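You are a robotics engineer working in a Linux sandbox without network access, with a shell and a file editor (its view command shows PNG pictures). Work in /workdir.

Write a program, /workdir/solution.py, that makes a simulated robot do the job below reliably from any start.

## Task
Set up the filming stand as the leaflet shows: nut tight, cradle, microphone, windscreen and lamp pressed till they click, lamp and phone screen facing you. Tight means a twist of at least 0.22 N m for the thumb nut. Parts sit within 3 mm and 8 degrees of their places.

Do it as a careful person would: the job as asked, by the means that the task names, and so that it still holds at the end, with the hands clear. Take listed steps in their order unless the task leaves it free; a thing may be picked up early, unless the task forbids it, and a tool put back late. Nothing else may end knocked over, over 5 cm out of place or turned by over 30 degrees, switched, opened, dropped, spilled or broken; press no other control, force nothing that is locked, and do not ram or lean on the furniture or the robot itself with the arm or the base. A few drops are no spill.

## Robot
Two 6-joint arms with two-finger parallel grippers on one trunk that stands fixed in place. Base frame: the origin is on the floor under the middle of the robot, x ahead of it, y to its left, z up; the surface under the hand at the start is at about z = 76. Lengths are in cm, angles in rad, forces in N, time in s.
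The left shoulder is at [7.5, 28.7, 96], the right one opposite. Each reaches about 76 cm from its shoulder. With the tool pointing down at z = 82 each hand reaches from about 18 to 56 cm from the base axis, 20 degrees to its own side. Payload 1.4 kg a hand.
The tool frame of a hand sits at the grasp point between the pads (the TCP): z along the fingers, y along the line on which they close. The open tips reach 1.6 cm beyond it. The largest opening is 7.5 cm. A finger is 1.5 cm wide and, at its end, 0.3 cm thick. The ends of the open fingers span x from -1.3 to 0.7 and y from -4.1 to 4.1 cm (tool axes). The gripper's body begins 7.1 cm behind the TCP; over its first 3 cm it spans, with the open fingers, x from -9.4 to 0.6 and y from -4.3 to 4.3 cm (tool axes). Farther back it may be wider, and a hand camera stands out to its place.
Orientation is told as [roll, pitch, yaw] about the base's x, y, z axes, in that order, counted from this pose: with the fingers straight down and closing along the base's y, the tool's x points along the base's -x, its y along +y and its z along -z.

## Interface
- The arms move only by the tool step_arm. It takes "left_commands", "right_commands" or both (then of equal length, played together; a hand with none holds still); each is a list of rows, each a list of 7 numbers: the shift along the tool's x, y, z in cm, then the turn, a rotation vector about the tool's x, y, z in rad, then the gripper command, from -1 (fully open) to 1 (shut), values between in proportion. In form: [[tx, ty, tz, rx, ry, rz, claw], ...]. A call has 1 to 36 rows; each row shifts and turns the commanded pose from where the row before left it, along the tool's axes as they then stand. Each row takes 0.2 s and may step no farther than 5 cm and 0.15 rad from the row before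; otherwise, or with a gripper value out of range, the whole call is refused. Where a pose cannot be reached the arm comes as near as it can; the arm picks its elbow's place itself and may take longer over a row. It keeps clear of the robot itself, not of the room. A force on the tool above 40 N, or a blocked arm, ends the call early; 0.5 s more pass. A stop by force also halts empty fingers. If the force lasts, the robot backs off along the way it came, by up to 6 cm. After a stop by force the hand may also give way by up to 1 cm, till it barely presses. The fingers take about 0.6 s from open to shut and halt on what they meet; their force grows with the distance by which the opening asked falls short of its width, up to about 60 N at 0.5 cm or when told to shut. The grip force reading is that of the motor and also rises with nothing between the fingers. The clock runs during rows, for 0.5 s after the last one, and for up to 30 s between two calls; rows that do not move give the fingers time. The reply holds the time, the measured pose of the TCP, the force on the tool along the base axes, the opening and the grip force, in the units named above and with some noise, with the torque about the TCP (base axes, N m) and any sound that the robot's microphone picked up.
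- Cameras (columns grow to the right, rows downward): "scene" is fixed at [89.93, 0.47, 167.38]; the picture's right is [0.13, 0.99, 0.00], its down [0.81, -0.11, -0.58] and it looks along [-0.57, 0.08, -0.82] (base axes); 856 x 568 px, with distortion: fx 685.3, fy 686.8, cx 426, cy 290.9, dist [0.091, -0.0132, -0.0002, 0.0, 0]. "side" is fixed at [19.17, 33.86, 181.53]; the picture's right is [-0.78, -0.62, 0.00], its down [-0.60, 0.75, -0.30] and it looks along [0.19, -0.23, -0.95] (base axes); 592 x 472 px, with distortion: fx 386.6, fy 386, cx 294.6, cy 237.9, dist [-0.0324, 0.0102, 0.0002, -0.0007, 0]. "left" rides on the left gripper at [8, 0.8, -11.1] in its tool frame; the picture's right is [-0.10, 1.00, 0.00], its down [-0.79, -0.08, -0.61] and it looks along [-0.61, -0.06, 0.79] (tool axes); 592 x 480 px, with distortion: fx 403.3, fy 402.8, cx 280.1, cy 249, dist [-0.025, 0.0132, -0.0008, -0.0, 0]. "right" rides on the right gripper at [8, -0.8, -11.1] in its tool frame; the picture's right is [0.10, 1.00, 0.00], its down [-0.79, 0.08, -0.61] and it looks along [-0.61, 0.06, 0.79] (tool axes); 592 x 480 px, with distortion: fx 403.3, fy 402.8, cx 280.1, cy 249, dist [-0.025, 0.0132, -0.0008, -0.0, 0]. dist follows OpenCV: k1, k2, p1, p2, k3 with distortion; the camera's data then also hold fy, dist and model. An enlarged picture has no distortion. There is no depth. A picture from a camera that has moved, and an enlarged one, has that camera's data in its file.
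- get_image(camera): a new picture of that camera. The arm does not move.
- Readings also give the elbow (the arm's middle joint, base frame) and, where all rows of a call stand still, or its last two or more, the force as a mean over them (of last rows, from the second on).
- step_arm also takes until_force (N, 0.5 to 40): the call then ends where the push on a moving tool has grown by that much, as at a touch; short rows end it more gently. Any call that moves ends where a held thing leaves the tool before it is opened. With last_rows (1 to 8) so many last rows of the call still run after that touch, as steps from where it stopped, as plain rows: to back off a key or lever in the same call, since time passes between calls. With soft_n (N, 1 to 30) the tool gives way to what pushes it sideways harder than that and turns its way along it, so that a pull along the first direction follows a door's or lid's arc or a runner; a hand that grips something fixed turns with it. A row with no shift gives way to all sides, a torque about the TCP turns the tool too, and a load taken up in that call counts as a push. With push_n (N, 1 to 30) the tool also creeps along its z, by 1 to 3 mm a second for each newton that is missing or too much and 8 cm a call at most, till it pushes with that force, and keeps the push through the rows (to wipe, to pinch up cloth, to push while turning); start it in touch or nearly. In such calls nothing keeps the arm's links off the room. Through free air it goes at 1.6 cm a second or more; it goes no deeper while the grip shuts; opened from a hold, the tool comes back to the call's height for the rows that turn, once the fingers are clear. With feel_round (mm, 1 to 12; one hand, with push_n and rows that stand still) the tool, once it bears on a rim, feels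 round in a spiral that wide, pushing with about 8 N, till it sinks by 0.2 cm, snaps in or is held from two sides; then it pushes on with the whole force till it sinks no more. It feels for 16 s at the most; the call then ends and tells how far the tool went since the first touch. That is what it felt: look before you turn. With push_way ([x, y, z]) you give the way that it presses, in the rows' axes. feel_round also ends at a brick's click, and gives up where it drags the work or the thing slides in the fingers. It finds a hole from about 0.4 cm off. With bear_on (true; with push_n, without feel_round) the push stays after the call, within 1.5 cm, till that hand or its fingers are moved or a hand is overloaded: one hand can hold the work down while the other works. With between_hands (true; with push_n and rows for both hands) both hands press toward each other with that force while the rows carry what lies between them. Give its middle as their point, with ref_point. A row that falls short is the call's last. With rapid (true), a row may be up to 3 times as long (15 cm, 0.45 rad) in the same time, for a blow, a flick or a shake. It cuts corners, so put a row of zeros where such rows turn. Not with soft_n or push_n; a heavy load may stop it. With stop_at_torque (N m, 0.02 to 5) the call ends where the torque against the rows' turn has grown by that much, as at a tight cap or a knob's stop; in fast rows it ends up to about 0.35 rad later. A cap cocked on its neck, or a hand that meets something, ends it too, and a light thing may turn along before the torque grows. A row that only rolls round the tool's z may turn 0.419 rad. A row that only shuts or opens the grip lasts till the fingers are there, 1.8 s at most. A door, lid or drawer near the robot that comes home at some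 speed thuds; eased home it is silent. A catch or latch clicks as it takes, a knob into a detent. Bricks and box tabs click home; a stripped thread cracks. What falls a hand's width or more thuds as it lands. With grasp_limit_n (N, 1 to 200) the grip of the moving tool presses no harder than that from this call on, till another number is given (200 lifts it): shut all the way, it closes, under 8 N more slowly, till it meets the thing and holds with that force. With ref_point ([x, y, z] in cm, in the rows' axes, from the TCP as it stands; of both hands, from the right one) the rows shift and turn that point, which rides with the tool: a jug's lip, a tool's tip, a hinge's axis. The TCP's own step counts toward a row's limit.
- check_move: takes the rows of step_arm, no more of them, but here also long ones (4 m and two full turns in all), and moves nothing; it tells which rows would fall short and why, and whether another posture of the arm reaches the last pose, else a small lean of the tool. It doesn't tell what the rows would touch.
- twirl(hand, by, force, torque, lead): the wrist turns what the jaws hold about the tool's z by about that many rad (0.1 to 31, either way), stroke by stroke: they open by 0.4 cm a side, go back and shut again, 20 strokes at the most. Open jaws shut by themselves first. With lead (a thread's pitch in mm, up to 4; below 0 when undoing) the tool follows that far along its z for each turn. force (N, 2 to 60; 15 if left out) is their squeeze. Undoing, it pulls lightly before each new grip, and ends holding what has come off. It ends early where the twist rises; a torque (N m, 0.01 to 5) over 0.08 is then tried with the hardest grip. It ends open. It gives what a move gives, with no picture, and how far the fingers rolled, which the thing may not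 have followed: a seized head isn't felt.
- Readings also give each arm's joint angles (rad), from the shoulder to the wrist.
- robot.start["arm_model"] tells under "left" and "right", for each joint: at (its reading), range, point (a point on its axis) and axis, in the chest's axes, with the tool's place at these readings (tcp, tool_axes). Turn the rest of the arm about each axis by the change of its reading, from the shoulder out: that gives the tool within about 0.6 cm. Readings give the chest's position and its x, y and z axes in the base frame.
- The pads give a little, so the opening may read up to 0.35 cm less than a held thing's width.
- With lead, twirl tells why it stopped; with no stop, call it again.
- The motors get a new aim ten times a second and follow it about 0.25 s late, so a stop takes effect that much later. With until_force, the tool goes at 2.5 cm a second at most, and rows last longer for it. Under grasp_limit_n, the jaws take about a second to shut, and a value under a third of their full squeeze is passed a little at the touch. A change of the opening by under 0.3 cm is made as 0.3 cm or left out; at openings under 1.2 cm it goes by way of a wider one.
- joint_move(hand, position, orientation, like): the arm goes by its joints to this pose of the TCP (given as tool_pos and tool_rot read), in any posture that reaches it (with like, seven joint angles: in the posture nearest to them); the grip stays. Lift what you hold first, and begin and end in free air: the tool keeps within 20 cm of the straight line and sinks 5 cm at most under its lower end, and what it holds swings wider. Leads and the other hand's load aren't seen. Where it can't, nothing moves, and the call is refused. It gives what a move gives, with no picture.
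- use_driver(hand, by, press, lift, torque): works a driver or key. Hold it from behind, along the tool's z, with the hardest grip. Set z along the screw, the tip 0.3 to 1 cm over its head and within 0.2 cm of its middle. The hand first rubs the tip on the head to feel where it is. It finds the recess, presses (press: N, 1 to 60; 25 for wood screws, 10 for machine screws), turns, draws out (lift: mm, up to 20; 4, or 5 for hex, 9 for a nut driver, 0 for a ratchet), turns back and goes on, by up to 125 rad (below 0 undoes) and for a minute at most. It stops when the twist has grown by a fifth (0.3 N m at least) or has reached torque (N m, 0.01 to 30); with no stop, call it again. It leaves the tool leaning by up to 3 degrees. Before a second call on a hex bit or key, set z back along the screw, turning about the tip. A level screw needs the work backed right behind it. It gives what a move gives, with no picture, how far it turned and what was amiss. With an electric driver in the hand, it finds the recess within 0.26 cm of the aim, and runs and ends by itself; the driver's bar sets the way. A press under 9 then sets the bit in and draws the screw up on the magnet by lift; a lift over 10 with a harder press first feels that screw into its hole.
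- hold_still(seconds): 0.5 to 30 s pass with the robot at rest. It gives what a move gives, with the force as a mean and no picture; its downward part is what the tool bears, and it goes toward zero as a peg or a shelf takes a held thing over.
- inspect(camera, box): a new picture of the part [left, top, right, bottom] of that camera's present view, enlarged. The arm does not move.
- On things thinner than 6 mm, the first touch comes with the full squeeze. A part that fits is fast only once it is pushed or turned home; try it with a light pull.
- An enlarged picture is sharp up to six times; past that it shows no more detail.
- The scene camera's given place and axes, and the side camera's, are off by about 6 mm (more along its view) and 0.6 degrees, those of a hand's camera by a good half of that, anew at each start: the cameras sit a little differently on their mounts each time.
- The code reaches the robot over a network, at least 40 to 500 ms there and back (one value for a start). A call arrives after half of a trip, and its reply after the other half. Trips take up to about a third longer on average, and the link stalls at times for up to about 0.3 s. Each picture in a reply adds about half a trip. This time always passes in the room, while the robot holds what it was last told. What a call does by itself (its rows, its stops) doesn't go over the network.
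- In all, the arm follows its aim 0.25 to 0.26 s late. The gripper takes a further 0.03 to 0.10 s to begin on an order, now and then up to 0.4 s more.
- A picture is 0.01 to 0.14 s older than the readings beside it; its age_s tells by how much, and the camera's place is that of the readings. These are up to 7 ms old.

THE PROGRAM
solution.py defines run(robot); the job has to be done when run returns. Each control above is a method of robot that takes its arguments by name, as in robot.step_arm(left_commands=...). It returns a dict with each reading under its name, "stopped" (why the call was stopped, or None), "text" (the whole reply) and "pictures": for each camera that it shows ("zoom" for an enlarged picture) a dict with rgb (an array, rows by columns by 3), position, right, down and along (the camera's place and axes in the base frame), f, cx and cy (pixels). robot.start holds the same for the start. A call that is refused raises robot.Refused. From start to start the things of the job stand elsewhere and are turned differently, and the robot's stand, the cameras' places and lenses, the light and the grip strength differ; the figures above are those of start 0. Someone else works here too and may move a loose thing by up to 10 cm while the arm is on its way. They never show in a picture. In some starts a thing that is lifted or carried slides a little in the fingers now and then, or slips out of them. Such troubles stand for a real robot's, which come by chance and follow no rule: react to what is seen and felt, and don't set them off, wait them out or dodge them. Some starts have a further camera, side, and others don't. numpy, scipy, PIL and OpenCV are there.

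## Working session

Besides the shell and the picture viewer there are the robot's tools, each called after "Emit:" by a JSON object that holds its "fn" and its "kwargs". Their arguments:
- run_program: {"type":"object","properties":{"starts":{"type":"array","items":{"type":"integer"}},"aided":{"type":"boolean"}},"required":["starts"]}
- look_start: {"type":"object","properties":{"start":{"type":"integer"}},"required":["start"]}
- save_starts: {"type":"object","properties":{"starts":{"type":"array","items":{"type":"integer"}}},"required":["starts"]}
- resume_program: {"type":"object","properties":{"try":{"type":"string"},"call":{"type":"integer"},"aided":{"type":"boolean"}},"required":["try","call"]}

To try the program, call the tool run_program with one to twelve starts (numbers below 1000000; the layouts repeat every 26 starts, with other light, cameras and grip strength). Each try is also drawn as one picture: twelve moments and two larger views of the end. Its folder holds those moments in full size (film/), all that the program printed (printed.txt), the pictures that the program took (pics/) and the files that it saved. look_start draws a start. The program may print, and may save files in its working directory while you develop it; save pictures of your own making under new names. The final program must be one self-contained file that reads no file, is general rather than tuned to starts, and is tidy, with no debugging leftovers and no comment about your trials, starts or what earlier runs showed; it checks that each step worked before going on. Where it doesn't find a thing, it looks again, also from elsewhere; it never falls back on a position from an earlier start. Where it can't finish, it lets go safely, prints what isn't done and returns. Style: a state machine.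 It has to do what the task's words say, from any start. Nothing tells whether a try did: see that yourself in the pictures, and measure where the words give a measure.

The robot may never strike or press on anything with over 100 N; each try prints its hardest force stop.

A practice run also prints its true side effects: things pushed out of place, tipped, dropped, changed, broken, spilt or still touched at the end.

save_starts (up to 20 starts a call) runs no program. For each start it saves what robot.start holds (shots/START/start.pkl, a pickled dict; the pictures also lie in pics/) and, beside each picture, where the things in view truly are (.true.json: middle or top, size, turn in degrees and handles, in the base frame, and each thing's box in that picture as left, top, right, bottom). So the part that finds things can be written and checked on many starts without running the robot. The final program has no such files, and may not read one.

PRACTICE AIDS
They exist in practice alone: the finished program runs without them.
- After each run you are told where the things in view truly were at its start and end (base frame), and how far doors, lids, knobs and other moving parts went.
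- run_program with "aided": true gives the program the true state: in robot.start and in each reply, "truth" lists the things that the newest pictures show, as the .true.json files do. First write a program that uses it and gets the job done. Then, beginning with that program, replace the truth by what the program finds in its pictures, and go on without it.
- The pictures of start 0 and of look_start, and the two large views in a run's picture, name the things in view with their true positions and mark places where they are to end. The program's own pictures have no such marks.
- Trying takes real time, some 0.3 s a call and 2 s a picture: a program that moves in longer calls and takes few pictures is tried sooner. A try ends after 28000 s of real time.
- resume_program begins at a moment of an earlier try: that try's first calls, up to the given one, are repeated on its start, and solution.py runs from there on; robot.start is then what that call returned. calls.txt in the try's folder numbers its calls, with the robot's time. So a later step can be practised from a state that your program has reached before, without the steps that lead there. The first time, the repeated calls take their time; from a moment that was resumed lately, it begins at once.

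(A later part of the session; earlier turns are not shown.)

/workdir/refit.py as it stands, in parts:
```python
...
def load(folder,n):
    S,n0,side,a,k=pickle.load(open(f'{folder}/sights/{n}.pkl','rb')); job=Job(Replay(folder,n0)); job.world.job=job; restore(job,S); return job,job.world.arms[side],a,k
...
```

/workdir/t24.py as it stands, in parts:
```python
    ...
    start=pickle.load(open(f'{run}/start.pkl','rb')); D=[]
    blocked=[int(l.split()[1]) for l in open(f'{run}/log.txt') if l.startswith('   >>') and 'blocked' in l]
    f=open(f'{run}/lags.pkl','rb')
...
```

```bash
cd /workdir && cat dev.py exp.py off.py; cat src/hand.py; ls runs | tail -20; du -sh runs; df -h . | tail -1
```

```text
# ================================================================ development only
import os, pickle, time, traceback, sys, glob
np.set_printoptions(precision=2, suppress=True, linewidth=200)
import ctypes, resource
cv2.setNumThreads(1)
    for _n in ('openblas_set_num_threads', 'openblas_set_num_threads64_', 'scipy_openblas_set_num_threads', 'scipy_openblas_set_num_threads64_'):
        try: getattr(ctypes.CDLL(_l), _n)(1)
        except AttributeError: pass
CFG = dict(stop_at=None, resume=None, state=None, overlays=True)
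_t0 = time.time(); _log = None
def out(*a):
    global _log
    if _log is None: _log = open('log.txt', 'w')
    print(*a, file=_log, flush=True)
class Spy:
    def __init__(s, robot): s.r = robot; s.start = robot.start; s.Refused = robot.Refused; s.n = 0; s.last = robot.start; s.hist = []
    def __getattr__(s, k):
        f = getattr(s.r, k)
        def call(**kw):
            r = f(**kw); s.n += 1
            if 'clock' in r: s.last = r
            if k in ('inspect', 'get_image'):
                p = dict(next(iter(r['pictures'].values()))); p['rgb'] = cv2.imencode('.png', p['rgb'])[1]; os.makedirs('raw', exist_ok=True); pickle.dump(p, open(f'raw/{s.n}.pkl', 'wb'))
            for l in r['text'].split('\n') if k not in ('inspect', 'get_image') else ():
                if l.strip() and l.split(':')[0] not in s.start and 'joints allow' not in l and 'mean force' not in l and 'stops so far' not in l or l.startswith('stopped'): out('   >>', s.n, l[:400])
            return r
        return call
def overlay(view, bodies, others, flip):
    im = (255 * (np.clip(view.rgb, 0, 255) / 255) ** 0.7).astype(np.uint8)[:, :, ::-1].copy()
    for b in bodies:
        o = Outline(view, b, others, 5.0)
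        if len(o) < 2: continue
        o.place().candidates(4); g, t = o.misfit(1.8)
        for p, tt in zip(o.uv, t):
            u, v = np.round(p).astype(int); im[v:v + 2, u:u + 2] = (0, 255, 0) if tt > .35 else (255, 0, 255)
    return cv2.rotate(im, cv2.ROTATE_180) if flip else im
def rel(A, B):
    E = inv(A) @ B; return f"{(E[:3,3]*10).round(1)}mm {np.degrees(rotvec(E[:3,:3])).round(1)}"
def hl(T):
    z = T[:3, 2]; return f"{T[:3,3].round(1)} h{np.degrees(np.arctan2(z[1],z[0])):.0f} l{np.degrees(np.arccos(np.clip(-z[2],-1,1))):.0f}"
def snapshot(job):
    W = job.world; F = W.belief.frames
    return dict(values=W.belief.values(), parents=[F.index(f.parent) if f.parent else None for f in F], cov=W.belief.covariance,
                missing=[t.name for t in W.missing], votes={t.name: v for t, v in W.votes.items()}, todo=[s.part + '_' * (s.on == 'board') for s in job.todo], shaded=[s.part for s in job.shaded], fastened=[t.name for t in job.fastened],
                arms={h: {k: v for k, v in vars(a).items() if isinstance(v, (np.ndarray, float, int))} | dict(q=a.q) for h, a in W.arms.items()},
                extra={k: v for k, v in vars(job).items() if isinstance(v, (np.ndarray, float, int, bool, str))})
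def restore(job, S):
    W = job.world; F = W.belief.frames
    for f, p in zip(F, S['parents']): f.parent = None if p is None else F[p]
    for h, a in W.arms.items():
        d = dict(S['arms'][h]); a.flange.reading = d.pop('q'); vars(a).update(d)
    W.belief.set(S['values']); W.belief.covariance = S['cov']; W.missing = {W.things[n] for n in S['missing']}
    W.votes.update({W.things[n]: v for n, v in S.get('votes', {}).items()})
    job.fastened = {W.things[n] for n in S.get('fastened', [])}
    by = {s.part: s for s in STEPS} | {s.part + '_': aside(s) for s in STEPS}; job.shaded = [by[n] for n in S.get('shaded', [])]; job.todo = [by[n] for n in S['todo']]; vars(job).update(S['extra'])
def patch(cls, name, after):
    f = getattr(cls, name)
    def g(self, *a, **k):
        r = f(self, *a, **k); after(self, r, *a, **k); return r
    setattr(cls, name, g)
def _learn(W, q, view, bodies, *a, **k):
    view.q = q
def _measure(W, q, thing, views, *a, **k):
    n = W.robot.n; J = W.job
    s = f"  {n} see {thing.name} {q[0]:.2f}{' TURNED' if q[1] else ''}{' v%.0f' % W.votes[thing] if thing.name in TWINS else ''} [" + ' '.join(f"{v.camera.name}:{getattr(v,'q',0):.2f}" for v in views) + ']'
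    h = W.holder(thing)
    if h: s += f" inhand {rel(J.last_held,thing.value) if getattr(J,'last_held',None) is not None else ''}"; J.last_held = thing.value
    else: J.last_held = None
    if J.todo and thing is J.thing:
        base = J.bearer(J.step); S = J.seats(J.step); S = S[np.argmin(angle_between(S, thing.T))]
        if J.step.seat is not None and length(thing.position - S[:3, 3]) < 9 and (h or thing.parent is not W.board):
            s += f" toseat {rel(S,thing.T)} sd {(W.belief.spread(thing,base,thing.position)*10).round(2)}"
        elif not h and J.move: s += f" togrip {rel(thing.T@J.move.hold.grasp.T,J.move.hold.arm.hand.T)}"
    out(s)
    if CFG['overlays']: dump(W, views, n)
def dump(W, views, n):
    os.makedirs('ov', exist_ok=True)
    for v in views:
        fingers = W.arms[v.camera.name].fingers if v.camera.name in HANDS else []
        cv2.imwrite(f'ov/{n:04d}_{v.camera.name}.jpg', overlay(v, W.known() + fingers, W.solids(), v.camera.name in HANDS), [1, 88])
def _settle(arm, ok, T, point=None, **k):
    local = np.zeros(3) if point is None else apply(inv(arm._from), point)
    out(f"  {arm.robot.n} settle {bool(ok)} in {arm.robot.n-arm._n0} err {((apply(arm.hand.T,local)-apply(T,local))*10).round(1)} {angle_between(T,arm.hand.T):.1f}deg margin {arm.chain.margin(arm.q):.2f}")
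_s = Arm.settle
def _settle0(arm, *a, **k):
    arm._n0, arm._from = arm.robot.n, arm.hand.T; return _s(arm, *a, **k)
Arm.settle = _settle0
patch(World, 'learn', _learn); patch(World, 'measure', _measure); patch(Arm, 'settle', _settle)
patch(Arm, 'grip', lambda a, r, w, f=None: out(f"  {a.robot.n} grip {a.side} {w:.1f} {f} -> {a.width} {a.robot.last[a.side+'_grasp_force']}") if f else None)
def _look(W, views, *a, **k): W.looked = getattr(W, 'looked', [])[-5:] + [(W.robot.n, views)] if W.missing else []
patch(World, 'look', _look)
def _closer(W, r, thing, results): out(f"  closer {thing.name} {[(round(float(s), 2), apply(T, thing.shape.middle).round().tolist()) for s, T in results[:4]]} -> {r[0]:.2f}")
patch(World, 'look_closer', _closer)
def _found(W, found, things, *a):
    out('  find', *[f"{t.name[:3]} {r[0][0]:.2f} {apply(r[0][1], t.shape.middle).round(1)} up{r[0][1][2,:3].round(1)}" for t, r in found.items()])
    for n, views in W.looked: dump(W, views, n)
    W.looked = []
patch(World, 'find', _found)
def _route(R, m):
    s, T = '  route', R.thing.T
    while m:
        s += f" {m.hold.arm.side[0].upper()}{m.hold.grasp.width:.1f}{m.hold.grasp.T[:3,3].round(1)} {hl(T@m.hold.grasp.T)} > {hl(m.goal@m.hold.grasp.T)}{' ^' if m.aloft else ' _' if m.onward else ''}"; T = m.goal; m = m.onward
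    out(s, f'cost {R.cheapest()[1]:.1f}')
patch(Route, 'solve', _route)
_sight = Job.sight
def _sight0(job, arm, *a, **k):
    os.makedirs('sights', exist_ok=True); n = job.world.robot.n; S = snapshot(job); r = _sight(job, arm, *a, **k)
    pickle.dump((S, n, arm.side, a, k), open(f'sights/{job.world.robot.n}.pkl', 'wb')); return r
Job.sight = _sight0
def _follow(arm, r, path, load=None):
    J = arm.robot.job
    held = [t for t in J.world.things.values() if t.parent is arm.hand]
    if held: arm_c, arm.centre = arm.centre, apply(held[0].value, held[0].shape.middle)
    with open('lags.pkl', 'ab') as f: pickle.dump(dict(n=arm.robot.n, side=arm.side, held=held[0].name if held else None, loaded=load is not None, before=arm._before, q=arm.q, target=np.array(path)[-3:], cmd=arm.chain.inverse(arm.aim), droop=arm.droop(arm.q, arm.centre), lag=arm.lag.copy(), F=arm.force, M=arm.torque), f)
    if held: arm.centre = arm_c
    if load is not None and J.todo:
        out(f"    {arm.robot.n} push rows {len(path)} F {arm.force} M {arm.torque} w {arm.width} off {(J.offset()*10).round(1)}")
_f = Arm.follow
def _follow0(arm, *a, **k):
    arm._before = arm.q; return _f(arm, *a, **k)
Arm.follow = _follow0
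patch(Arm, 'follow', _follow)
class Halt(BaseException): pass
def traced(name):
    f = getattr(Job, name)
    def g(job):
        spy = job.world.robot; part = job.todo[0].part if job.todo else '-'
        out(f"== {spy.n} {part} {name} clock {spy.last['clock']:.0f} real {time.time()-_t0:.0f} cpu {time.process_time():.0f} mem {resource.getrusage(0).ru_maxrss//1024}")
        os.makedirs('ck', exist_ok=True); pickle.dump(snapshot(job), open(f'ck/{spy.n}.pkl', 'wb'))
        if CFG['stop_at'] == (part, name): raise Halt
        try: return f(job)
        except Setback as e: out('  !! SETBACK', e); raise
    setattr(Job, name, g)
def run(robot):
    for name in 'survey plan search pick set_down hand_over seat press tighten release check recover finish give_up clear_way mend'.split():
        if hasattr(Job, name): traced(name)
    spy = Spy(robot)
    try:
        if CFG['resume']:
            folder, n = CFG['resume']; spy.start = pickle.load(open(f'{folder}/start.pkl', 'rb')); spy.n = n
        pickle.dump(spy.start, open('start.pkl', 'wb'))
        job = Job(spy); job.world.job = spy.job = job
        if CFG['resume']:
            restore(job, pickle.load(open(f'{folder}/ck/{n}.pkl', 'rb')))
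            if 'clock' not in spy.last: spy.last = dict(clock=0)
            if CFG['state'] not in (None, 'plan') and CFG.get('replan', True): job.plan()
        if 'experiment' in globals(): experiment(job, spy)
        else: job.run(getattr(job, CFG['state'] or ('plan' if CFG['resume'] else 'survey')))
    except Halt: out('halted')
    except Exception: out(traceback.format_exc())
    out(f"== {spy.n} end clock {spy.last['clock']:.0f} real {time.time()-_t0:.0f} cpu {time.process_time():.0f} mem {resource.getrusage(0).ru_maxrss//1024}")
def experiment(job, spy):
    """scripted slip-outs: the fingers open a little at some point after the pick"""
    W = job.world; job.survey(); job.shaded = []
    rng = np.random.default_rng(int(spy.start['pictures']['scene']['rgb'].sum()) + CFG.get('seed', 0))
    by = {s.part: s for s in STEPS}
    def nominal(step): return (W.things['foot'].T if step.on == 'foot' else nominal(by[step.on])) @ step.seat
    seats = job.seats
    job.seats = lambda step: seats(step) if step.on == 'board' else nominal(step) @ turn(Z, np.arange(step.turns) * 360 / step.turns)
    follow, plan = Arm.follow, {}
    def slipping(arm, path, load=None):
        name = job.step.part
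        if name in plan and W.holder(job.thing) is arm and load is None:
            path = np.array(path); p = (arm.pose_at(path) @ job.thing.value)[:, :3, 3]
            far = length(p - job.picked_at[0][:3, 3]) > plan[name]
            if far.any():
                k = far.argmax(); out('  SLIP', name, plan.pop(name), p[k])
                follow(arm, path[:k + 1]); arm.claw = float(np.clip(1 - 2 * (arm.width + 0.5) / OPEN, -1, 1))
                follow(arm, np.array([*path[k:k + 4], *[path[min(k + 3, len(path) - 1)]] * 2]))
                if W.holder(job.thing): follow(arm, arm.line(raised(arm.hand.T, 1.0)))
                raise Setback('scripted slip')
        return follow(arm, path, load)
    Arm.follow = slipping
    def seat():
        out('  RECOVERED' if job.step.part not in plan else '  carry', job.step.part)
        arm = job.move.hold.arm
        job.carry(arm, job.above(job.step.entry + 1.0, job.move.goal))
        job.sight(arm, HELD, 1)
        job.todo[0] = aside(job.step); job.begin_step(); plan.pop(job.step.part, 0)
        return job.plan
    real = job.seat
    job.seat = lambda: real() if job.step.on == 'board' or job.step.part in ('remote', 'bar', 'lamp') else seat()
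    job.todo = [by[n] for n in CFG['parts']]
    for s in job.todo: plan[s.part] = rng.uniform(2.0, 7.0)
    job.check = lambda: None
    for s in list(job.todo):
        job.todo = [s]; job.abandoned = []; job.begin_step(); job.run(job.plan)
# helpers: job at a checkpoint, offline
exec(open('refit.py').read().split("if __name__")[0])
def at(run,n):
    folder=glob.glob(f'runs/{run}')[0]; job=Job(Replay(folder,n)); job.world.job=job; restore(job,pickle.load(open(f'{folder}/ck/{n}.pkl','rb'))); return job
def who(W,arm,q,width=None):
    held=[t for t in W.known() if t.parent is arm.hand]; bodies=arm.placed(q[None],arm.width if width is None else width)
    bodies+=[(t.shape,bodies[0][1]@t.value,0.) for t in held]; o=arm.partner; res=[]
    obs=list(zip([t.name for t in W.known()+[W.room] if t not in held]+['trunk'],W.obstacles(held)))+[('other',x) for x in o.obstacles(o.q,o.width)]
    for bn,b in zip('palm f1 f2 upper fore housing load'.split(),bodies):
        for on,ob in obs:
            g=clearance([b],[ob],2.3)[0]
            if g<2.2: res.append((round(g,2),bn,on))
    return sorted(res)


# ---------------------------------------------------------------- the robot's own shapes

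FINGER = np.array([  # sections from root to tip: pad and back on the camera's side, then back and pad on the far side
    [(0.70, 0.23, -5.20), (0.52, 2.62, -5.56), (-6.73, 1.20, -5.09), (-6.73, 0.34, -5.09)],
    [(0.70, 0.05, -1.50), (0.51, 0.76, -1.07), (-3.30, 0.50, -1.32), (-3.30, 0.10, -1.32)],
    [(0.59, 0.00, 0.35), (0.48, 0.51, 0.42), (-1.87, 0.30, 0.25), (-1.87, 0.01, 0.25)],
    [(0.43, 0.00, 1.66), (0.50, 0.27, 1.69), (-0.61, 0.20, 1.66), (-0.61, 0.01, 1.66)]])
FINGER_ROOT = np.array([[(0.8, 0.3, -7.0), (0.8, 3.0, -7.0), (-9.4, 2.4, -7.0), (-9.4, 0.3, -7.0)],
                        [(0.8, 0.3, -5.7), (0.8, 3.0, -5.7), (-9.4, 2.4, -5.7), (-9.4, 0.3, -5.7)], FINGER[0]])
OPEN = 7.5


def finger_shape(side):
    rings, root = (r[:, ::side] * [1, side, 1] for r in (FINGER, FINGER_ROOT))
    shape = Shape(0.45).loft(rings, METAL, solid=False, creases=False)
    for k in range(len(rings) - 1):
        shape.solid(rings[k:k + 2])
    shape.grain = 1.0
    return shape.solid(root)


def palm_shape(camera):
    """Rail, motor and camera, in the tool's frame."""
    shape = Shape(1.0).solid(box((-9.2, 0.6), (-4.3, 4.3), (-9.0, -7.1))).solid(box((-10.0, -7.0), (-1.8, 1.8), (-12.0, -8.8)))
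    shape.solid(rod((-4.4, 0, -8.8), (-4.4, 0, -21.0), 3.2))
    shape.solid(box((-1.1, 1.1), (-1.1, 1.1), (-2.3, -0.1)), camera)
    return shape.solid(rod((-2, 0, -11.8), apply(camera, -1.8 * Z), 0.6))


def trunk_shape():
    """The plate that bears the arms, and the mast on it."""
    return Shape(2.5).solid(box((-6, 17), (-42, 42), (78, 86))).solid(rod((0, 0, 86), (0, 0, 130), 4.5))


def link_shapes(chain):
    """Upper arm, forearm and wrist housing, where they lie in the arm model's posture."""
    _, shoulder, elbow, pitch = chain.points[:4]
    across, outward = chain.axes[1], unit(chain.points[4] - chain.wrist)
    fore = unit(pitch - elbow)
    upper = Shape(2.5).solid(rod(shoulder, elbow, 4.2))
    forearm = Shape(2.0).solid(rod(elbow + 5 * np.cross(fore, across), pitch, 3.8)).solid(rod(elbow - 4 * across, elbow + 4 * across, 5.5))
    housing = Shape(1.2).solid(rod(pitch - 3.8 * across, pitch + 3.8 * across, 3.5))
    housing.solid(rod(chain.wrist + 3.3 * outward, chain.wrist + 9.5 * outward, 3.3))
    return upper, forearm, housing.solid(rod(pitch, chain.wrist + 5.5 * outward, 3.2))
032_start17
032_start6
032_start7
032_start9
033_start18
033_start20
033_start22
033_start23
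033_start25
033_start29
033_start30
033_start35
033_start43
033_start45
034_start0
034_start10
034_start18
034_start3
034_start7
034_start8
8.8G	runs
/dev/vda        252G   11G   71G  13% /
```

```bash
cd /workdir && grep -H "SETBACK" runs/0[23]*/log.txt | sed 's/runs\///; s/\/log.txt//' | grep -v "^034" | awk -F: '{print $2 $3}' | sort | uniq -c | sort -rn | head -20; for f in runs/0[123]*/log.txt; do grep -B12 -E "SETBACK.*(left|slip|held thing)" $f | grep -E "^==|SETBACK.*(left|slip|held thing)" | sed "s|^|$(basename $(dirname $f)) |" | cut -c1-110; done | grep -v "^034" | head -60
```

```text
     53   !! SETBACK it is not in sight
     46   !! SETBACK it does not show where it was
     41   !! SETBACK it does not go into its place
     14   !! SETBACK no hold takes it to its place
     11   !! SETBACK the left hand fell short
     11   !! SETBACK it lies the other way round
     10   !! SETBACK it did not stay in its place
      8   !! SETBACK it is stuck
      6   !! SETBACK the fingers missed it
      6   !! SETBACK it did not click
      4   !! SETBACK stopped in row 4 (left hand) the arm was blocked; the commanded pose is now the measured one
      3   !! SETBACK stopped in row 5 (right hand) the held thing left the tool; the commanded pose is now the measured one
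      3   !! SETBACK no hold takes the microphone to its place
      2   !! SETBACK the right hand fell short
      2   !! SETBACK the right arm has no free way
      2   !! SETBACK the left arm has no free way
      2   !! SETBACK stopped in row 7 (right hand) the held thing left the tool; the commanded pose is now the measured one
      2   !! SETBACK stopped in row 5 (left hand) the held thing left the tool; the commanded pose is now the measured one
      2   !! SETBACK stopped in row 19 (left hand) the held thing left the tool; the commanded pose is now the measured one
      1   !! SETBACK stopped in row 8 (right hand) the held thing left the tool; the commanded pose is now the measured one
013_start0 == 27 remote plan clock 52 real 59 cpu 13
013_start0 == 27 remote set_down clock 52 real 60 cpu 14
013_start0   !! SETBACK the right arm was stopped: stopped in row 26 (right hand): the held thing left the too
014_start0 == 28 remote plan clock 52 real 55 cpu 12
014_start0 == 28 remote set_down clock 52 real 56 cpu 12
014_start0   !! SETBACK stopped in row 35 (right hand): the held thing left the tool; the commanded pose is no
015_start0 == 25 remote plan clock 48 real 51 cpu 11
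015_start0 == 25 remote set_down clock 48 real 51 cpu 12
015_start0 == 33 remote plan clock 70 real 76 cpu 13
015_start0 == 33 remote pick clock 70 real 76 cpu 13
015_start0   !! SETBACK the left hand fell short
015_start0 == 43 remote recover clock 93 real 94 cpu 14
015_start0 == 43 remote plan clock 93 real 94 cpu 14
015_start0 == 43 remote pick clock 93 real 94 cpu 14
015_start0   !! SETBACK the left hand fell short
015_start0 == 51 remote recover clock 100 real 100 cpu 15
015_start0 == 51 remote plan clock 100 real 100 cpu 15
015_start0 == 51 remote pick clock 100 real 100 cpu 15
015_start0   !! SETBACK the left hand fell short
015_start0 == 59 remote recover clock 107 real 107 cpu 16
015_start0 == 59 remote plan clock 107 real 107 cpu 16
015_start0 == 59 remote pick clock 107 real 107 cpu 16
015_start0   !! SETBACK the left hand fell short
024_start1 == 408 windscreen recover clock 756 real 317 cpu 12
024_start1 == 408 windscreen plan clock 756 real 317 cpu 12
024_start1 == 408 windscreen pick clock 756 real 318 cpu 12
024_start1   !! SETBACK the left arm has no free way
024_start1 == 409 windscreen recover clock 757 real 322 cpu 16
024_start1 == 409 windscreen plan clock 757 real 322 cpu 16
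024_start1 == 409 windscreen pick clock 757 real 323 cpu 16
024_start1   !! SETBACK the left arm has no free way
027_start3 == 113 nut plan clock 257 real 1018 cpu 183
027_start3 == 113 nut seat clock 257 real 1018 cpu 183
027_start3   !! SETBACK stopped in row 6 (right hand): the held thing left the tool; the commanded pose is now
027_start5 == 137 bar release clock 294 real 1151 cpu 174
027_start5 == 141 nut plan clock 300 real 1160 cpu 175
027_start5 == 141 nut pick clock 300 real 1160 cpu 176
027_start5   !! SETBACK the left hand fell short
027_start5 == 333 microphone plan clock 792 real 1926 cpu 214
027_start5 == 333 microphone set_down clock 792 real 1927 cpu 216
027_start5   !! SETBACK the left hand fell short
027_start5 == 338 microphone recover clock 810 real 1948 cpu 217
027_start5 == 340 microphone plan clock 814 real 1952 cpu 217
027_start5 == 340 microphone set_down clock 814 real 1954 cpu 218
027_start5   !! SETBACK the left hand fell short
027_start5 == 344 microphone recover clock 822 real 1963 cpu 219
027_start5 == 346 microphone plan clock 826 real 1968 cpu 219
027_start5 == 346 microphone set_down clock 826 real 1969 cpu 221
027_start5   !! SETBACK the left hand fell short
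027_start5 == 350 microphone recover clock 834 real 1980 cpu 222
027_start5 == 352 microphone plan clock 838 real 1985 cpu 222
027_start5 == 352 microphone set_down clock 838 real 1987 cpu 224
027_start5   !! SETBACK the left hand fell short
027_start5 == 356 microphone recover clock 846 real 1998 cpu 225
027_start5 == 358 microphone plan clock 850 real 2002 cpu 225
027_start5 == 358 microphone set_down clock 850 real 2004 cpu 227
027_start5   !! SETBACK the left hand fell short
027_start5 == 362 microphone recover clock 858 real 2016 cpu 228
027_start5 == 364 microphone plan clock 862 real 2021 cpu 228
027_start5 == 364 microphone set_down clock 862 real 2023 cpu 230
```

```bash
cd /workdir && cat refit.py pic.py mont.py ed.py; for f in runs/03[0-4]*/log.txt; do grep -E "^== [0-9]+ [a-z]+ search|^  find [a-z]{3} [0-9.]+ \[[^]]*\] up\[[^]]*\]$" $f | sed "s|^|$(basename $(dirname $f)) |; s/ clock.*//" | cut -c1-110; done
```

```text
# refit.py run n... : replays Job.sight offline; overlays to v/ov
exec(open('tools.py').read())
_d=open('dev.py').read(); exec(_d[:_d.index('_sight = Job.sight')].replace("def overlay(","def overlay2(").replace("overlay(v, W","overlay2(v, W").replace("'ov'","'v/ov'").replace("f'ov/","f'v/ov/"))
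out=print
class Replay:
    def __init__(s,folder,n): s.folder,s.n,s.start,s.Refused=folder,n,pickle.load(open(f'{folder}/start.pkl','rb')),Exception
    def pic(s):
        s.n+=1; p=pickle.load(open(f'{s.folder}/raw/{s.n}.pkl','rb')); p['rgb']=cv2.imdecode(p['rgb'],1); return p
    def inspect(s,camera,box): return dict(pictures=dict(zoom=s.pic()))
    def get_image(s,camera): return dict(pictures={camera:s.pic()})
def load(folder,n):
    S,n0,side,a,k=pickle.load(open(f'{folder}/sights/{n}.pkl','rb')); job=Job(Replay(folder,n0)); job.world.job=job; restore(job,S); return job,job.world.arms[side],a,k
if __name__=='__main__':
    folder=glob.glob(f'runs/{sys.argv[1]}*')[0]
    for n in sys.argv[2:]:
        job,arm,a,k=load(folder,n); job.move=Move(Hold(arm,Grasp(pose(),0,0)),None,0,None)
        try: job.sight(arm,*a,**k)
        except Setback: pass
# pic.py run n[:x0,y0,x1,y1] ... -> v/p_k.png raw pictures
import sys,pickle,cv2
for a in sys.argv[1:]:
    run,n,*box=a.split(':'); p=pickle.load(open(f'runs/{run}/raw/{n}.pkl','rb')); im=cv2.imdecode(p['rgb'],1)[:,:,::-1]
    if im.shape[0]==480: im=im[::-1,::-1]
    if box: x0,y0,x1,y1=map(int,box[0].split(',')); im=cv2.resize(im[y0:y1,x0:x1],None,fx=600/(x1-x0),fy=600/(x1-x0))
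    cv2.imwrite(f'v/{run[4:]}_{n}.png',im); print(f'v/{run[4:]}_{n}.png',end=' ')
import sys,cv2,numpy as np,os
out,cols,scale=sys.argv[1],int(sys.argv[2]),float(sys.argv[3]); fs=[f for f in sys.argv[4:] if os.path.exists(f)]
W,H=int(592*scale),int(484*scale); ims=[]
for f in fs:
    i=cv2.imread(f); k=min(W/i.shape[1],H/i.shape[0]); i=cv2.resize(i,None,fx=k,fy=k,interpolation=cv2.INTER_AREA if k<1 else cv2.INTER_CUBIC)[:H,:W]
    cv2.putText(i,os.path.basename(f)[:-4],(3,14),0,0.5,(0,255,255),1); ims.append(i)
M=np.zeros((-(-len(ims)//cols)*H,min(cols,len(ims))*W,3),np.uint8)
for k,i in enumerate(ims): M[k//cols*H:k//cols*H+i.shape[0],k%cols*W:k%cols*W+i.shape[1]]=i
cv2.imwrite(out,M)
def sub(f, a, b, n=1):
    f='/workdir/'+(f if '.' in f else 'src/'+f+'.py'); s=open(f).read(); assert s.count(a)>=1, (f,a); assert n==0 or s.count(a)==n, (f,a,s.count(a)); open(f,'w').write(s.replace(a,b))
def redef(f, name, text):
    """replace a def (method or function) by new text"""
    import re
    f='/workdir/'+(f if '.' in f else 'src/'+f+'.py'); L=open(f).read().split('\n')
    idx=[i for i,l in enumerate(L) if re.match(r'\s*(def|class) '+name+r'\b',l) and (len(l)-len(l.lstrip()))==(len(text)-len(text.lstrip(' ')))]
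    assert len(idx)==1,(name,idx); i=idx[0]; ind=len(L[i])-len(L[i].lstrip()); j=i+1
    while j<len(L) and (not L[j].strip() or len(L[j])-len(L[j].lstrip())>ind): j+=1
    while not L[j-1].strip(): j-=1
    open(f,'w').write('\n'.join(L[:i]+text.rstrip('\n').split('\n')+L[j:]))
031_start12 == 106 nut search
031_start12   find nut 0.81 [ 52.4 -17.5  77.4] up[-0.  0.  1.]
031_start15 == 294 cradle search
031_start15   find cra 0.65 [ 33.3 -27.3  77.4] up[-1.  0.  0.]
031_start15 == 340 cradle search
031_start15   find cra 0.75 [ 49.6 -14.5  77.3] up[-1.  0.  0.]
031_start17 == 824 lamp search
031_start17   find lam 0.71 [62.6 26.6 77.6] up[-1.  0.  0.]
031_start17 == 957 lamp search
031_start17   find lam 0.66 [65.1 44.7 77.6] up[-1.   0.1 -0.1]
031_start21 == 298 cradle search
031_start21   find cra 0.80 [ 40.6 -25.5  77.3] up[-1. -0.  0.]
031_start9 == 873 lamp search
031_start9   find lam 0.67 [52.2  6.5 95.3] up[-0. -0.  1.]
031_start9 == 933 lamp search
031_start9   find lam 0.14 [41.9 12.3 79.2] up[-1. -0.  0.]
031_start9   find lam 0.13 [43.9 12.1 77.9] up[ 1.  0. -0.]
031_start9   find lam 0.14 [43.1 14.  79.1] up[-1.  -0.   0.1]
033_start18 == 46 remote search
033_start18   find rem 0.87 [ 35.5 -21.2  77.8] up[-0.  0.  1.]
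033_start18 == 159 nut search
033_start18   find nut 0.81 [ 36.3 -16.1  77.7] up[-0.  0.  1.]
033_start20 == 79 bar search
033_start20   find bar 0.66 [25.7 -0.5 77.2] up[ 0.1  0.  -1. ]
033_start23 == 312 cradle search
033_start23   find cra 0.62 [31.4 -7.5 77.3] up[-1. -0. -0.]
033_start29 == 288 cradle search
033_start29   find cra 0.56 [ 42.9 -40.8  77.4] up[-1. -0. -0.]
033_start35 == 603 lamp search
033_start35   find lam 0.67 [52.6  6.7 95.4] up[-0. -0.  1.]
034_start0 == 19 windscreen search
034_start0   find win 0.87 [33.5 38.3 78.8] up[-0.  0.  1.]
034_start0 == 69 microphone search
034_start0   find mic 0.72 [44.2 27.7 77.8] up[-1. -0. -0.]
034_start0 == 122 bar search
034_start0   find bar 0.69 [34.8  7.4 77.9] up[-0.1 -0.  -1. ]
034_start0 == 175 bar search
034_start0   find bar 0.73 [34.5  6.9 77. ] up[ 0.4  0.  -0.9]
034_start0 == 187 bar search
034_start0   find bar 0.65 [34.6  7.1 76.7] up[ 0.  0. -1.]
034_start0 == 198 bar search
034_start0   find bar 0.51 [34.6  7.1 76.7] up[ 0.  0. -1.]
034_start0 == 210 bar search
034_start0   find bar 0.54 [34.7  7.4 76.7] up[-0. -0. -1.]
034_start0 == 222 bar search
034_start0   find bar 0.65 [34.6  7.1 76.7] up[-0. -0. -1.]
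034_start0 == 233 bar search
034_start0   find bar 0.51 [34.6  7.1 76.7] up[-0. -0. -1.]
034_start0 == 245 bar search
034_start0   find bar 0.55 [34.6  7.1 76.7] up[ 0.  0. -1.]
034_start0 == 285 phone search
034_start0   find pho 0.54 [ 50.4 -22.3  84. ] up[-0.  0.  1.]
034_start10 == 27 windscreen search
034_start10   find win 0.86 [45.3 29.5 78.7] up[-0.  0.  1.]
034_start10 == 68 microphone search
034_start10   find mic 0.44 [48.4 26.2 77.8] up[-1.  0.  0.]
034_start10 == 84 microphone search
034_start10   find mic 0.22 [59.6 31.3 76.7] up[-0.9  0.3 -0.2]
034_start10   find mic 0.19 [59.2 31.2 76.5] up[-0.9  0.4 -0.3]
034_start10   find mic 0.28 [60.7 29.1 77. ] up[-0.9 -0.4 -0.2]
034_start10 == 120 microphone search
034_start10   find mic 0.53 [48.3 26.2 77.7] up[-1. -0. -0.]
034_start10 == 133 microphone search
034_start10   find mic 0.64 [48.3 26.2 77.7] up[-0.9 -0.4 -0. ]
034_start10 == 145 microphone search
034_start10   find mic 0.28 [60.5 29.  78.4] up[-0.9  0.4  0. ]
034_start10   find mic 0.25 [58.7 30.1 76.5] up[-0.9 -0.2 -0.4]
034_start10   find mic 0.63 [48.3 26.2 77.7] up[-0.9  0.5 -0. ]
034_start10 == 181 microphone search
034_start10   find mic 0.51 [48.3 26.2 77.7] up[-0.9  0.5 -0. ]
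034_start10 == 194 microphone search
034_start10   find mic 0.52 [48.3 26.2 77.7] up[-0.9  0.4 -0. ]
034_start10 == 206 microphone search
034_start10   find mic 0.29 [61.1 28.8 77.3] up[-0.9  0.3 -0.3]
034_start10   find mic 0.21 [59.4 30.  76.7] up[-0.9 -0.3  0.3]
034_start10   find mic 0.51 [48.3 26.2 77.7] up[-1.  0. -0.]
034_start10 == 265 bar search
034_start10   find bar 0.80 [39.   0.4 77.6] up[ 0.1 -0.1  1. ]
034_start10 == 373 phone search
034_start10   find pho 0.52 [ 60.4 -32.1  83.7] up[-0.  0.  1.]
034_start18 == 22 windscreen search
034_start18   find win 0.84 [32.5 27.1 78.8] up[-0.  0.  1.]
034_start18 == 72 microphone search
034_start18   find mic 0.69 [35.7 23.7 77.8] up[-1. -0. -0.]
034_start18 == 146 bar search
034_start18   find bar 0.72 [25.1 -0.8 78.3] up[-0.  0.  1.]
034_start3 == 19 windscreen search
034_start3   find win 0.88 [30.5 29.8 79.2] up[-0.  0.  1.]
034_start3 == 69 microphone search
034_start3   find mic 0.69 [47.1 18.9 78.1] up[-1. -0. -0.]
034_start3 == 95 microphone search
034_start3   find mic 0.54 [53.3 14.1 78.1] up[-1. -0. -0.]
034_start3 == 175 bar search
034_start3   find bar 0.80 [33.7 -2.  78. ] up[-0.5  0.   0.9]
034_start3 == 187 bar search
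034_start3   find bar 0.70 [33.7 -1.6 78. ] up[-0.5 -0.  -0.9]
034_start3 == 200 bar search
034_start3   find bar 0.79 [33.7 -2.  78. ] up[ 0.5  0.  -0.9]
034_start3 == 213 bar search
034_start3   find bar 0.71 [33.7 -0.3 78. ] up[ 0.5  0.  -0.9]
034_start3 == 225 bar search
034_start3   find bar 0.68 [23.3  1.7 76.3] up[ 0.7 -0.  -0.7]
034_start3 == 242 bar search
034_start3   find bar 0.68 [23.3  1.5 76.7] up[ 0.7 -0.  -0.7]
034_start3 == 253 bar search
034_start3   find bar 0.80 [25.6  1.6 77.4] up[ 0.6  0.  -0.8]
034_start3 == 264 bar search
034_start3   find bar 0.65 [33.6  0.6 78. ] up[-0.5 -0.  -0.9]
034_start3 == 281 bar search
034_start3   find bar 0.60 [33.7 -2.  78. ] up[-0.5 -0.  -0.9]
034_start3 == 292 bar search
034_start3   find bar 0.61 [33.7 -2.  78. ] up[-0.5 -0.  -0.9]
034_start3 == 304 bar search
034_start3   find bar 0.68 [23.4  1.  76.3] up[-0.7  0.  -0.7]
034_start3 == 344 phone search
034_start3   find pho 0.29 [28.9 -0.9 75.2] up[-0.9  0.3  0.2]
034_start3   find pho 0.32 [28.3 -1.  77. ] up[-1.  0. -0.]
034_start3   find pho 0.25 [29.3 -0.9 77.5] up[-1.  0.  0.]
034_start3 == 385 phone search
034_start3   find pho 0.33 [28.8  1.  76.2] up[0.9 0.3 0.2]
034_start3   find pho 0.46 [29.1  0.7 76.2] up[1.  0.2 0.2]
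034_start3 == 410 phone search
034_start3   find pho 0.47 [28.8  0.6 76.9] up[0.9 0.4 0. ]
034_start3 == 425 phone search
034_start3   find pho 0.39 [28.7 -0.9 77.2] up[1.  0.3 0. ]
034_start3   find pho 0.31 [28.7  0.8 77.1] up[0.9 0.3 0. ]
034_start3   find pho 0.48 [28.8 -2.  76.9] up[0.9 0.4 0. ]
034_start3 == 466 phone search
034_start3   find pho 0.32 [28.9 -1.9 76.8] up[0.9 0.4 0. ]
034_start3   find pho 0.46 [29.5 -0.4 76. ] up[0.7 0.7 0. ]
034_start3 == 495 phone search
034_start3   find pho 0.44 [26.4 -0.7 75.6] up[ 0.7  0.8 -0. ]
034_start3 == 510 phone search
034_start3   find pho 0.28 [28.9 -7.7 76.7] up[-0.9 -0.4  0. ]
034_start3   find pho 0.38 [ 49.5 -33.4  75.7] up[ 1.  -0.3  0. ]
034_start3   find pho 0.35 [28.3 -1.  77.1] up[-1.   0.   0.1]
034_start7 == 25 windscreen search
034_start7   find win 0.56 [40.6 33.9 78.8] up[-0.  0.  1.]
034_start7 == 80 microphone search
034_start7   find mic 0.71 [40.  25.  77.9] up[-1.  0. -0.]
034_start7 == 135 bar search
034_start7   find bar 0.74 [36.7  3.3 78.3] up[ 0. -0.  1.]
034_start7 == 211 phone search
034_start7   find pho 0.53 [ 55.4 -27.3  84.2] up[-0.  0.  1.]
034_start8 == 12 windscreen search
034_start8   find win 0.56 [29.3 37.1 78.6] up[ 0. -0.  1.]
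034_start8 == 43 windscreen search
034_start8   find win 0.57 [30.2 37.5 78.4] up[ 0. -0.  1.]
034_start8 == 99 microphone search
034_start8   find mic 0.58 [43.  36.9 77.6] up[-1. -0. -0.]
034_start8 == 155 bar search
034_start8   find bar 0.54 [23.  17.9 75.1] up[ 0.3 -0.  -0.9]
034_start8 == 169 bar search
034_start8   find bar 0.80 [24.5 17.4 75.1] up[ 0.3  0.  -0.9]
034_start8 == 183 bar search
034_start8   find bar 0.63 [30.9 13.3 77.6] up[-0.  0.  1.]
034_start8 == 258 phone search
034_start8   find pho 0.41 [ 49.7 -14.5  83.3] up[0.2 0.2 0.9]
034_start8   find pho 0.53 [27.1 15.3 75.7] up[ 1.  -0.3  0. ]
034_start8 == 284 phone search
034_start8   find pho 0.45 [27.1 15.3 75.6] up[ 1.  -0.3  0. ]
034_start8 == 294 phone search
034_start8   find pho 0.26 [46.9  8.8 77.1] up[ 1.   0.  -0.1]
034_start8   find pho 0.30 [48.8 10.2 77.9] up[ 0.9 -0.3  0.3]
034_start8   find pho 0.42 [27.9 12.4 75.9] up[-1.   0.   0.2]
034_start8 == 331 phone search
034_start8   find pho 0.45 [26.9 13.9 74.3] up[-0.8  0.6  0. ]
034_start8 == 346 phone search
034_start8   find pho 0.44 [27.2 12.9 76.2] up[-1.  -0.1  0. ]
034_start8 == 358 phone search
034_start8   find pho 0.72 [27.4 14.4 76. ] up[-1.   0.1  0. ]
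034_start8 == 369 phone search
034_start8   find pho 0.59 [27.4 16.2 75.7] up[-1.   0.2  0. ]
034_start8 == 381 phone search
034_start8   find pho 0.64 [27.8 16.6 75.3] up[-1.   0.1  0. ]
034_start8 == 393 phone search
034_start8   find pho 0.22 [48.1  1.6 91.4] up[-0.1 -0.   1. ]
034_start8   find pho 0.42 [48.8 11.9 78. ] up[ 0.9 -0.3  0.1]
034_start8   find pho 0.35 [26.7 12.9 76.4] up[ 0.9 -0.3  0.1]
```

```bash
cd /workdir && for f in runs/0[123]*/log.txt; do awk -v n=$(basename $(dirname $f)) '/^== /{s=$0} /SETBACK.*held thing left/{print n, s}' $f | sed 's/ real.*//'; done | grep -v "^034"; ls runs/033_start20 runs/033_start20/film; cat runs/033_start20/printed.txt | head; tail -5 runs/033_start20/calls.txt | cut -c1-300
```

```text
013_start0 == 27 remote set_down clock 52
014_start0 == 28 remote set_down clock 52
027_start3 == 113 nut seat clock 257
029_start10 == 137 nut tighten clock 229
029_start10 == 303 nut seat clock 593
029_start11 == 291 cradle set_down clock 542
029_start11 == 345 cradle seat clock 642
029_start2 == 105 nut tighten clock 160
029_start2 == 220 nut tighten clock 432
029_start3 == 104 nut pick clock 160
029_start4 == 580 lamp seat clock 1066
029_start6 == 878 lamp seat clock 1751
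029_start7 == 497 lamp seat clock 917
029_start8 == 412 phone seat clock 791
031_start15 == 279 cradle pick clock 551
031_start15 == 338 cradle seat clock 660
031_start9 == 841 lamp seat clock 1544
031_start9 == 929 lamp hand_over clock 1729
033_start18 == 43 remote seat clock 92
033_start20 == 61 bar pick clock 106
033_start23 == 309 cradle seat clock 642
033_start29 == 285 cradle set_down clock 653
033_start35 == 583 lamp seat clock 1239
runs/033_start20:
calls.txt
ck
film
film.png
lags.pkl
log.txt
ov
pics
printed.txt
raw
sights
solution.py
start.pkl

runs/033_start20/film:
00_0s.png
01_17s.png
02_32s.png
03_44s.png
04_57s.png
05_74s.png
06_87s.png
07_99s.png
08_113s.png
09_127s.png
10_138s.png
11_143s.png
bar: stopped in row 7 (right hand): the held thing left the tool; the commanded pose is now the measured one
bar: no hold takes it to its place
bar: no hold takes it to its place
bar: no hold takes it to its place
bar: no hold takes it to its place
bar: no hold takes it to its place
bar: no hold takes it to its place
bar: no hold takes it to its place
bar: no hold takes it to its place
bar: no hold takes it to its place
83 139.1 s get_image
84 140.0 s get_image
85 140.3 s get_image
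86 142.8 s inspect
87 143.0 s inspect
```

```bash
cd /workdir && ls runs/034_start0/raw | sort -n | awk '$1+0>=175 && $1+0<=187' | tr '\n' ' '; python3 - <<'E'
import pickle,cv2,numpy as np
def im(run,n):
    p=pickle.load(open(f'runs/{run}/raw/{n}.pkl','rb')); i=cv2.imdecode(p['rgb'],1)[:,:,::-1]; return i,p
import os
for run,a in (('034_start0',175),('034_start3',175),('034_start3',344),('034_start8',258),('033_start20',79),('034_start8',155)):
    s=[]
    for n in range(a,a+22):
        if os.path.exists(f'runs/{run}/raw/{n}.pkl'):
            i,p=im(run,n); s.append(f"{n}:{i.shape[0]}:{p['f']:.0f}")
    print(run,a,s)
E
```

```text
180.pkl 181.pkl 182.pkl 183.pkl 184.pkl 185.pkl 186.pkl 187.pkl 034_start0 175 ['180:568:685', '181:480:403', '182:480:403', '183:568:685', '184:472:387', '185:483:504', '186:483:541', '187:569:1813', '192:568:685', '193:480:403', '194:480:403', '195:568:685', '196:472:387']
034_start3 175 ['179:568:760', '180:480:403', '181:480:403', '182:568:760', '183:472:459', '184:483:648', '185:483:646', '186:569:2340', '187:476:1497', '192:568:760', '193:480:403', '194:480:403', '195:568:760', '196:472:459']
034_start3 344 ['348:568:760', '349:480:403', '350:480:403', '351:568:760', '352:472:459', '353:483:1009', '354:483:998', '355:569:3522', '356:476:2300', '361:568:760', '362:480:403', '363:480:403', '364:568:760', '365:472:459']
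034_start8 258 ['263:568:760', '264:480:403', '265:480:403', '266:568:760', '267:472:422', '268:483:1229', '269:569:4558', '270:476:2128', '271:483:1073', '272:476:1954', '277:568:760', '278:480:403', '279:480:403']
033_start20 79 ['81:568:631', '82:480:403', '83:480:403', '84:568:631', '85:472:613', '86:569:1740', '87:476:1884']
034_start8 155 ['159:568:760', '160:480:403', '161:480:403', '162:568:760', '163:472:422', '164:483:571', '165:569:2921', '166:476:1449', '167:483:514', '168:569:2930', '169:476:1475', '174:568:760', '175:480:403', '176:480:403']
```

```bash
cd /workdir && python3 mont.py v/m.png 4 0.8 $(python3 pic.py 034_start0:181 034_start0:182 034_start0:183 034_start0:187 034_start3:180 034_start3:181 034_start3:182 034_start3:186 034_start3:350 034_start3:351 034_start3:352 034_start8:265 034_start8:266 033_start20:83 033_start20:84 034_start8:162)
```

```text
(no output)
```

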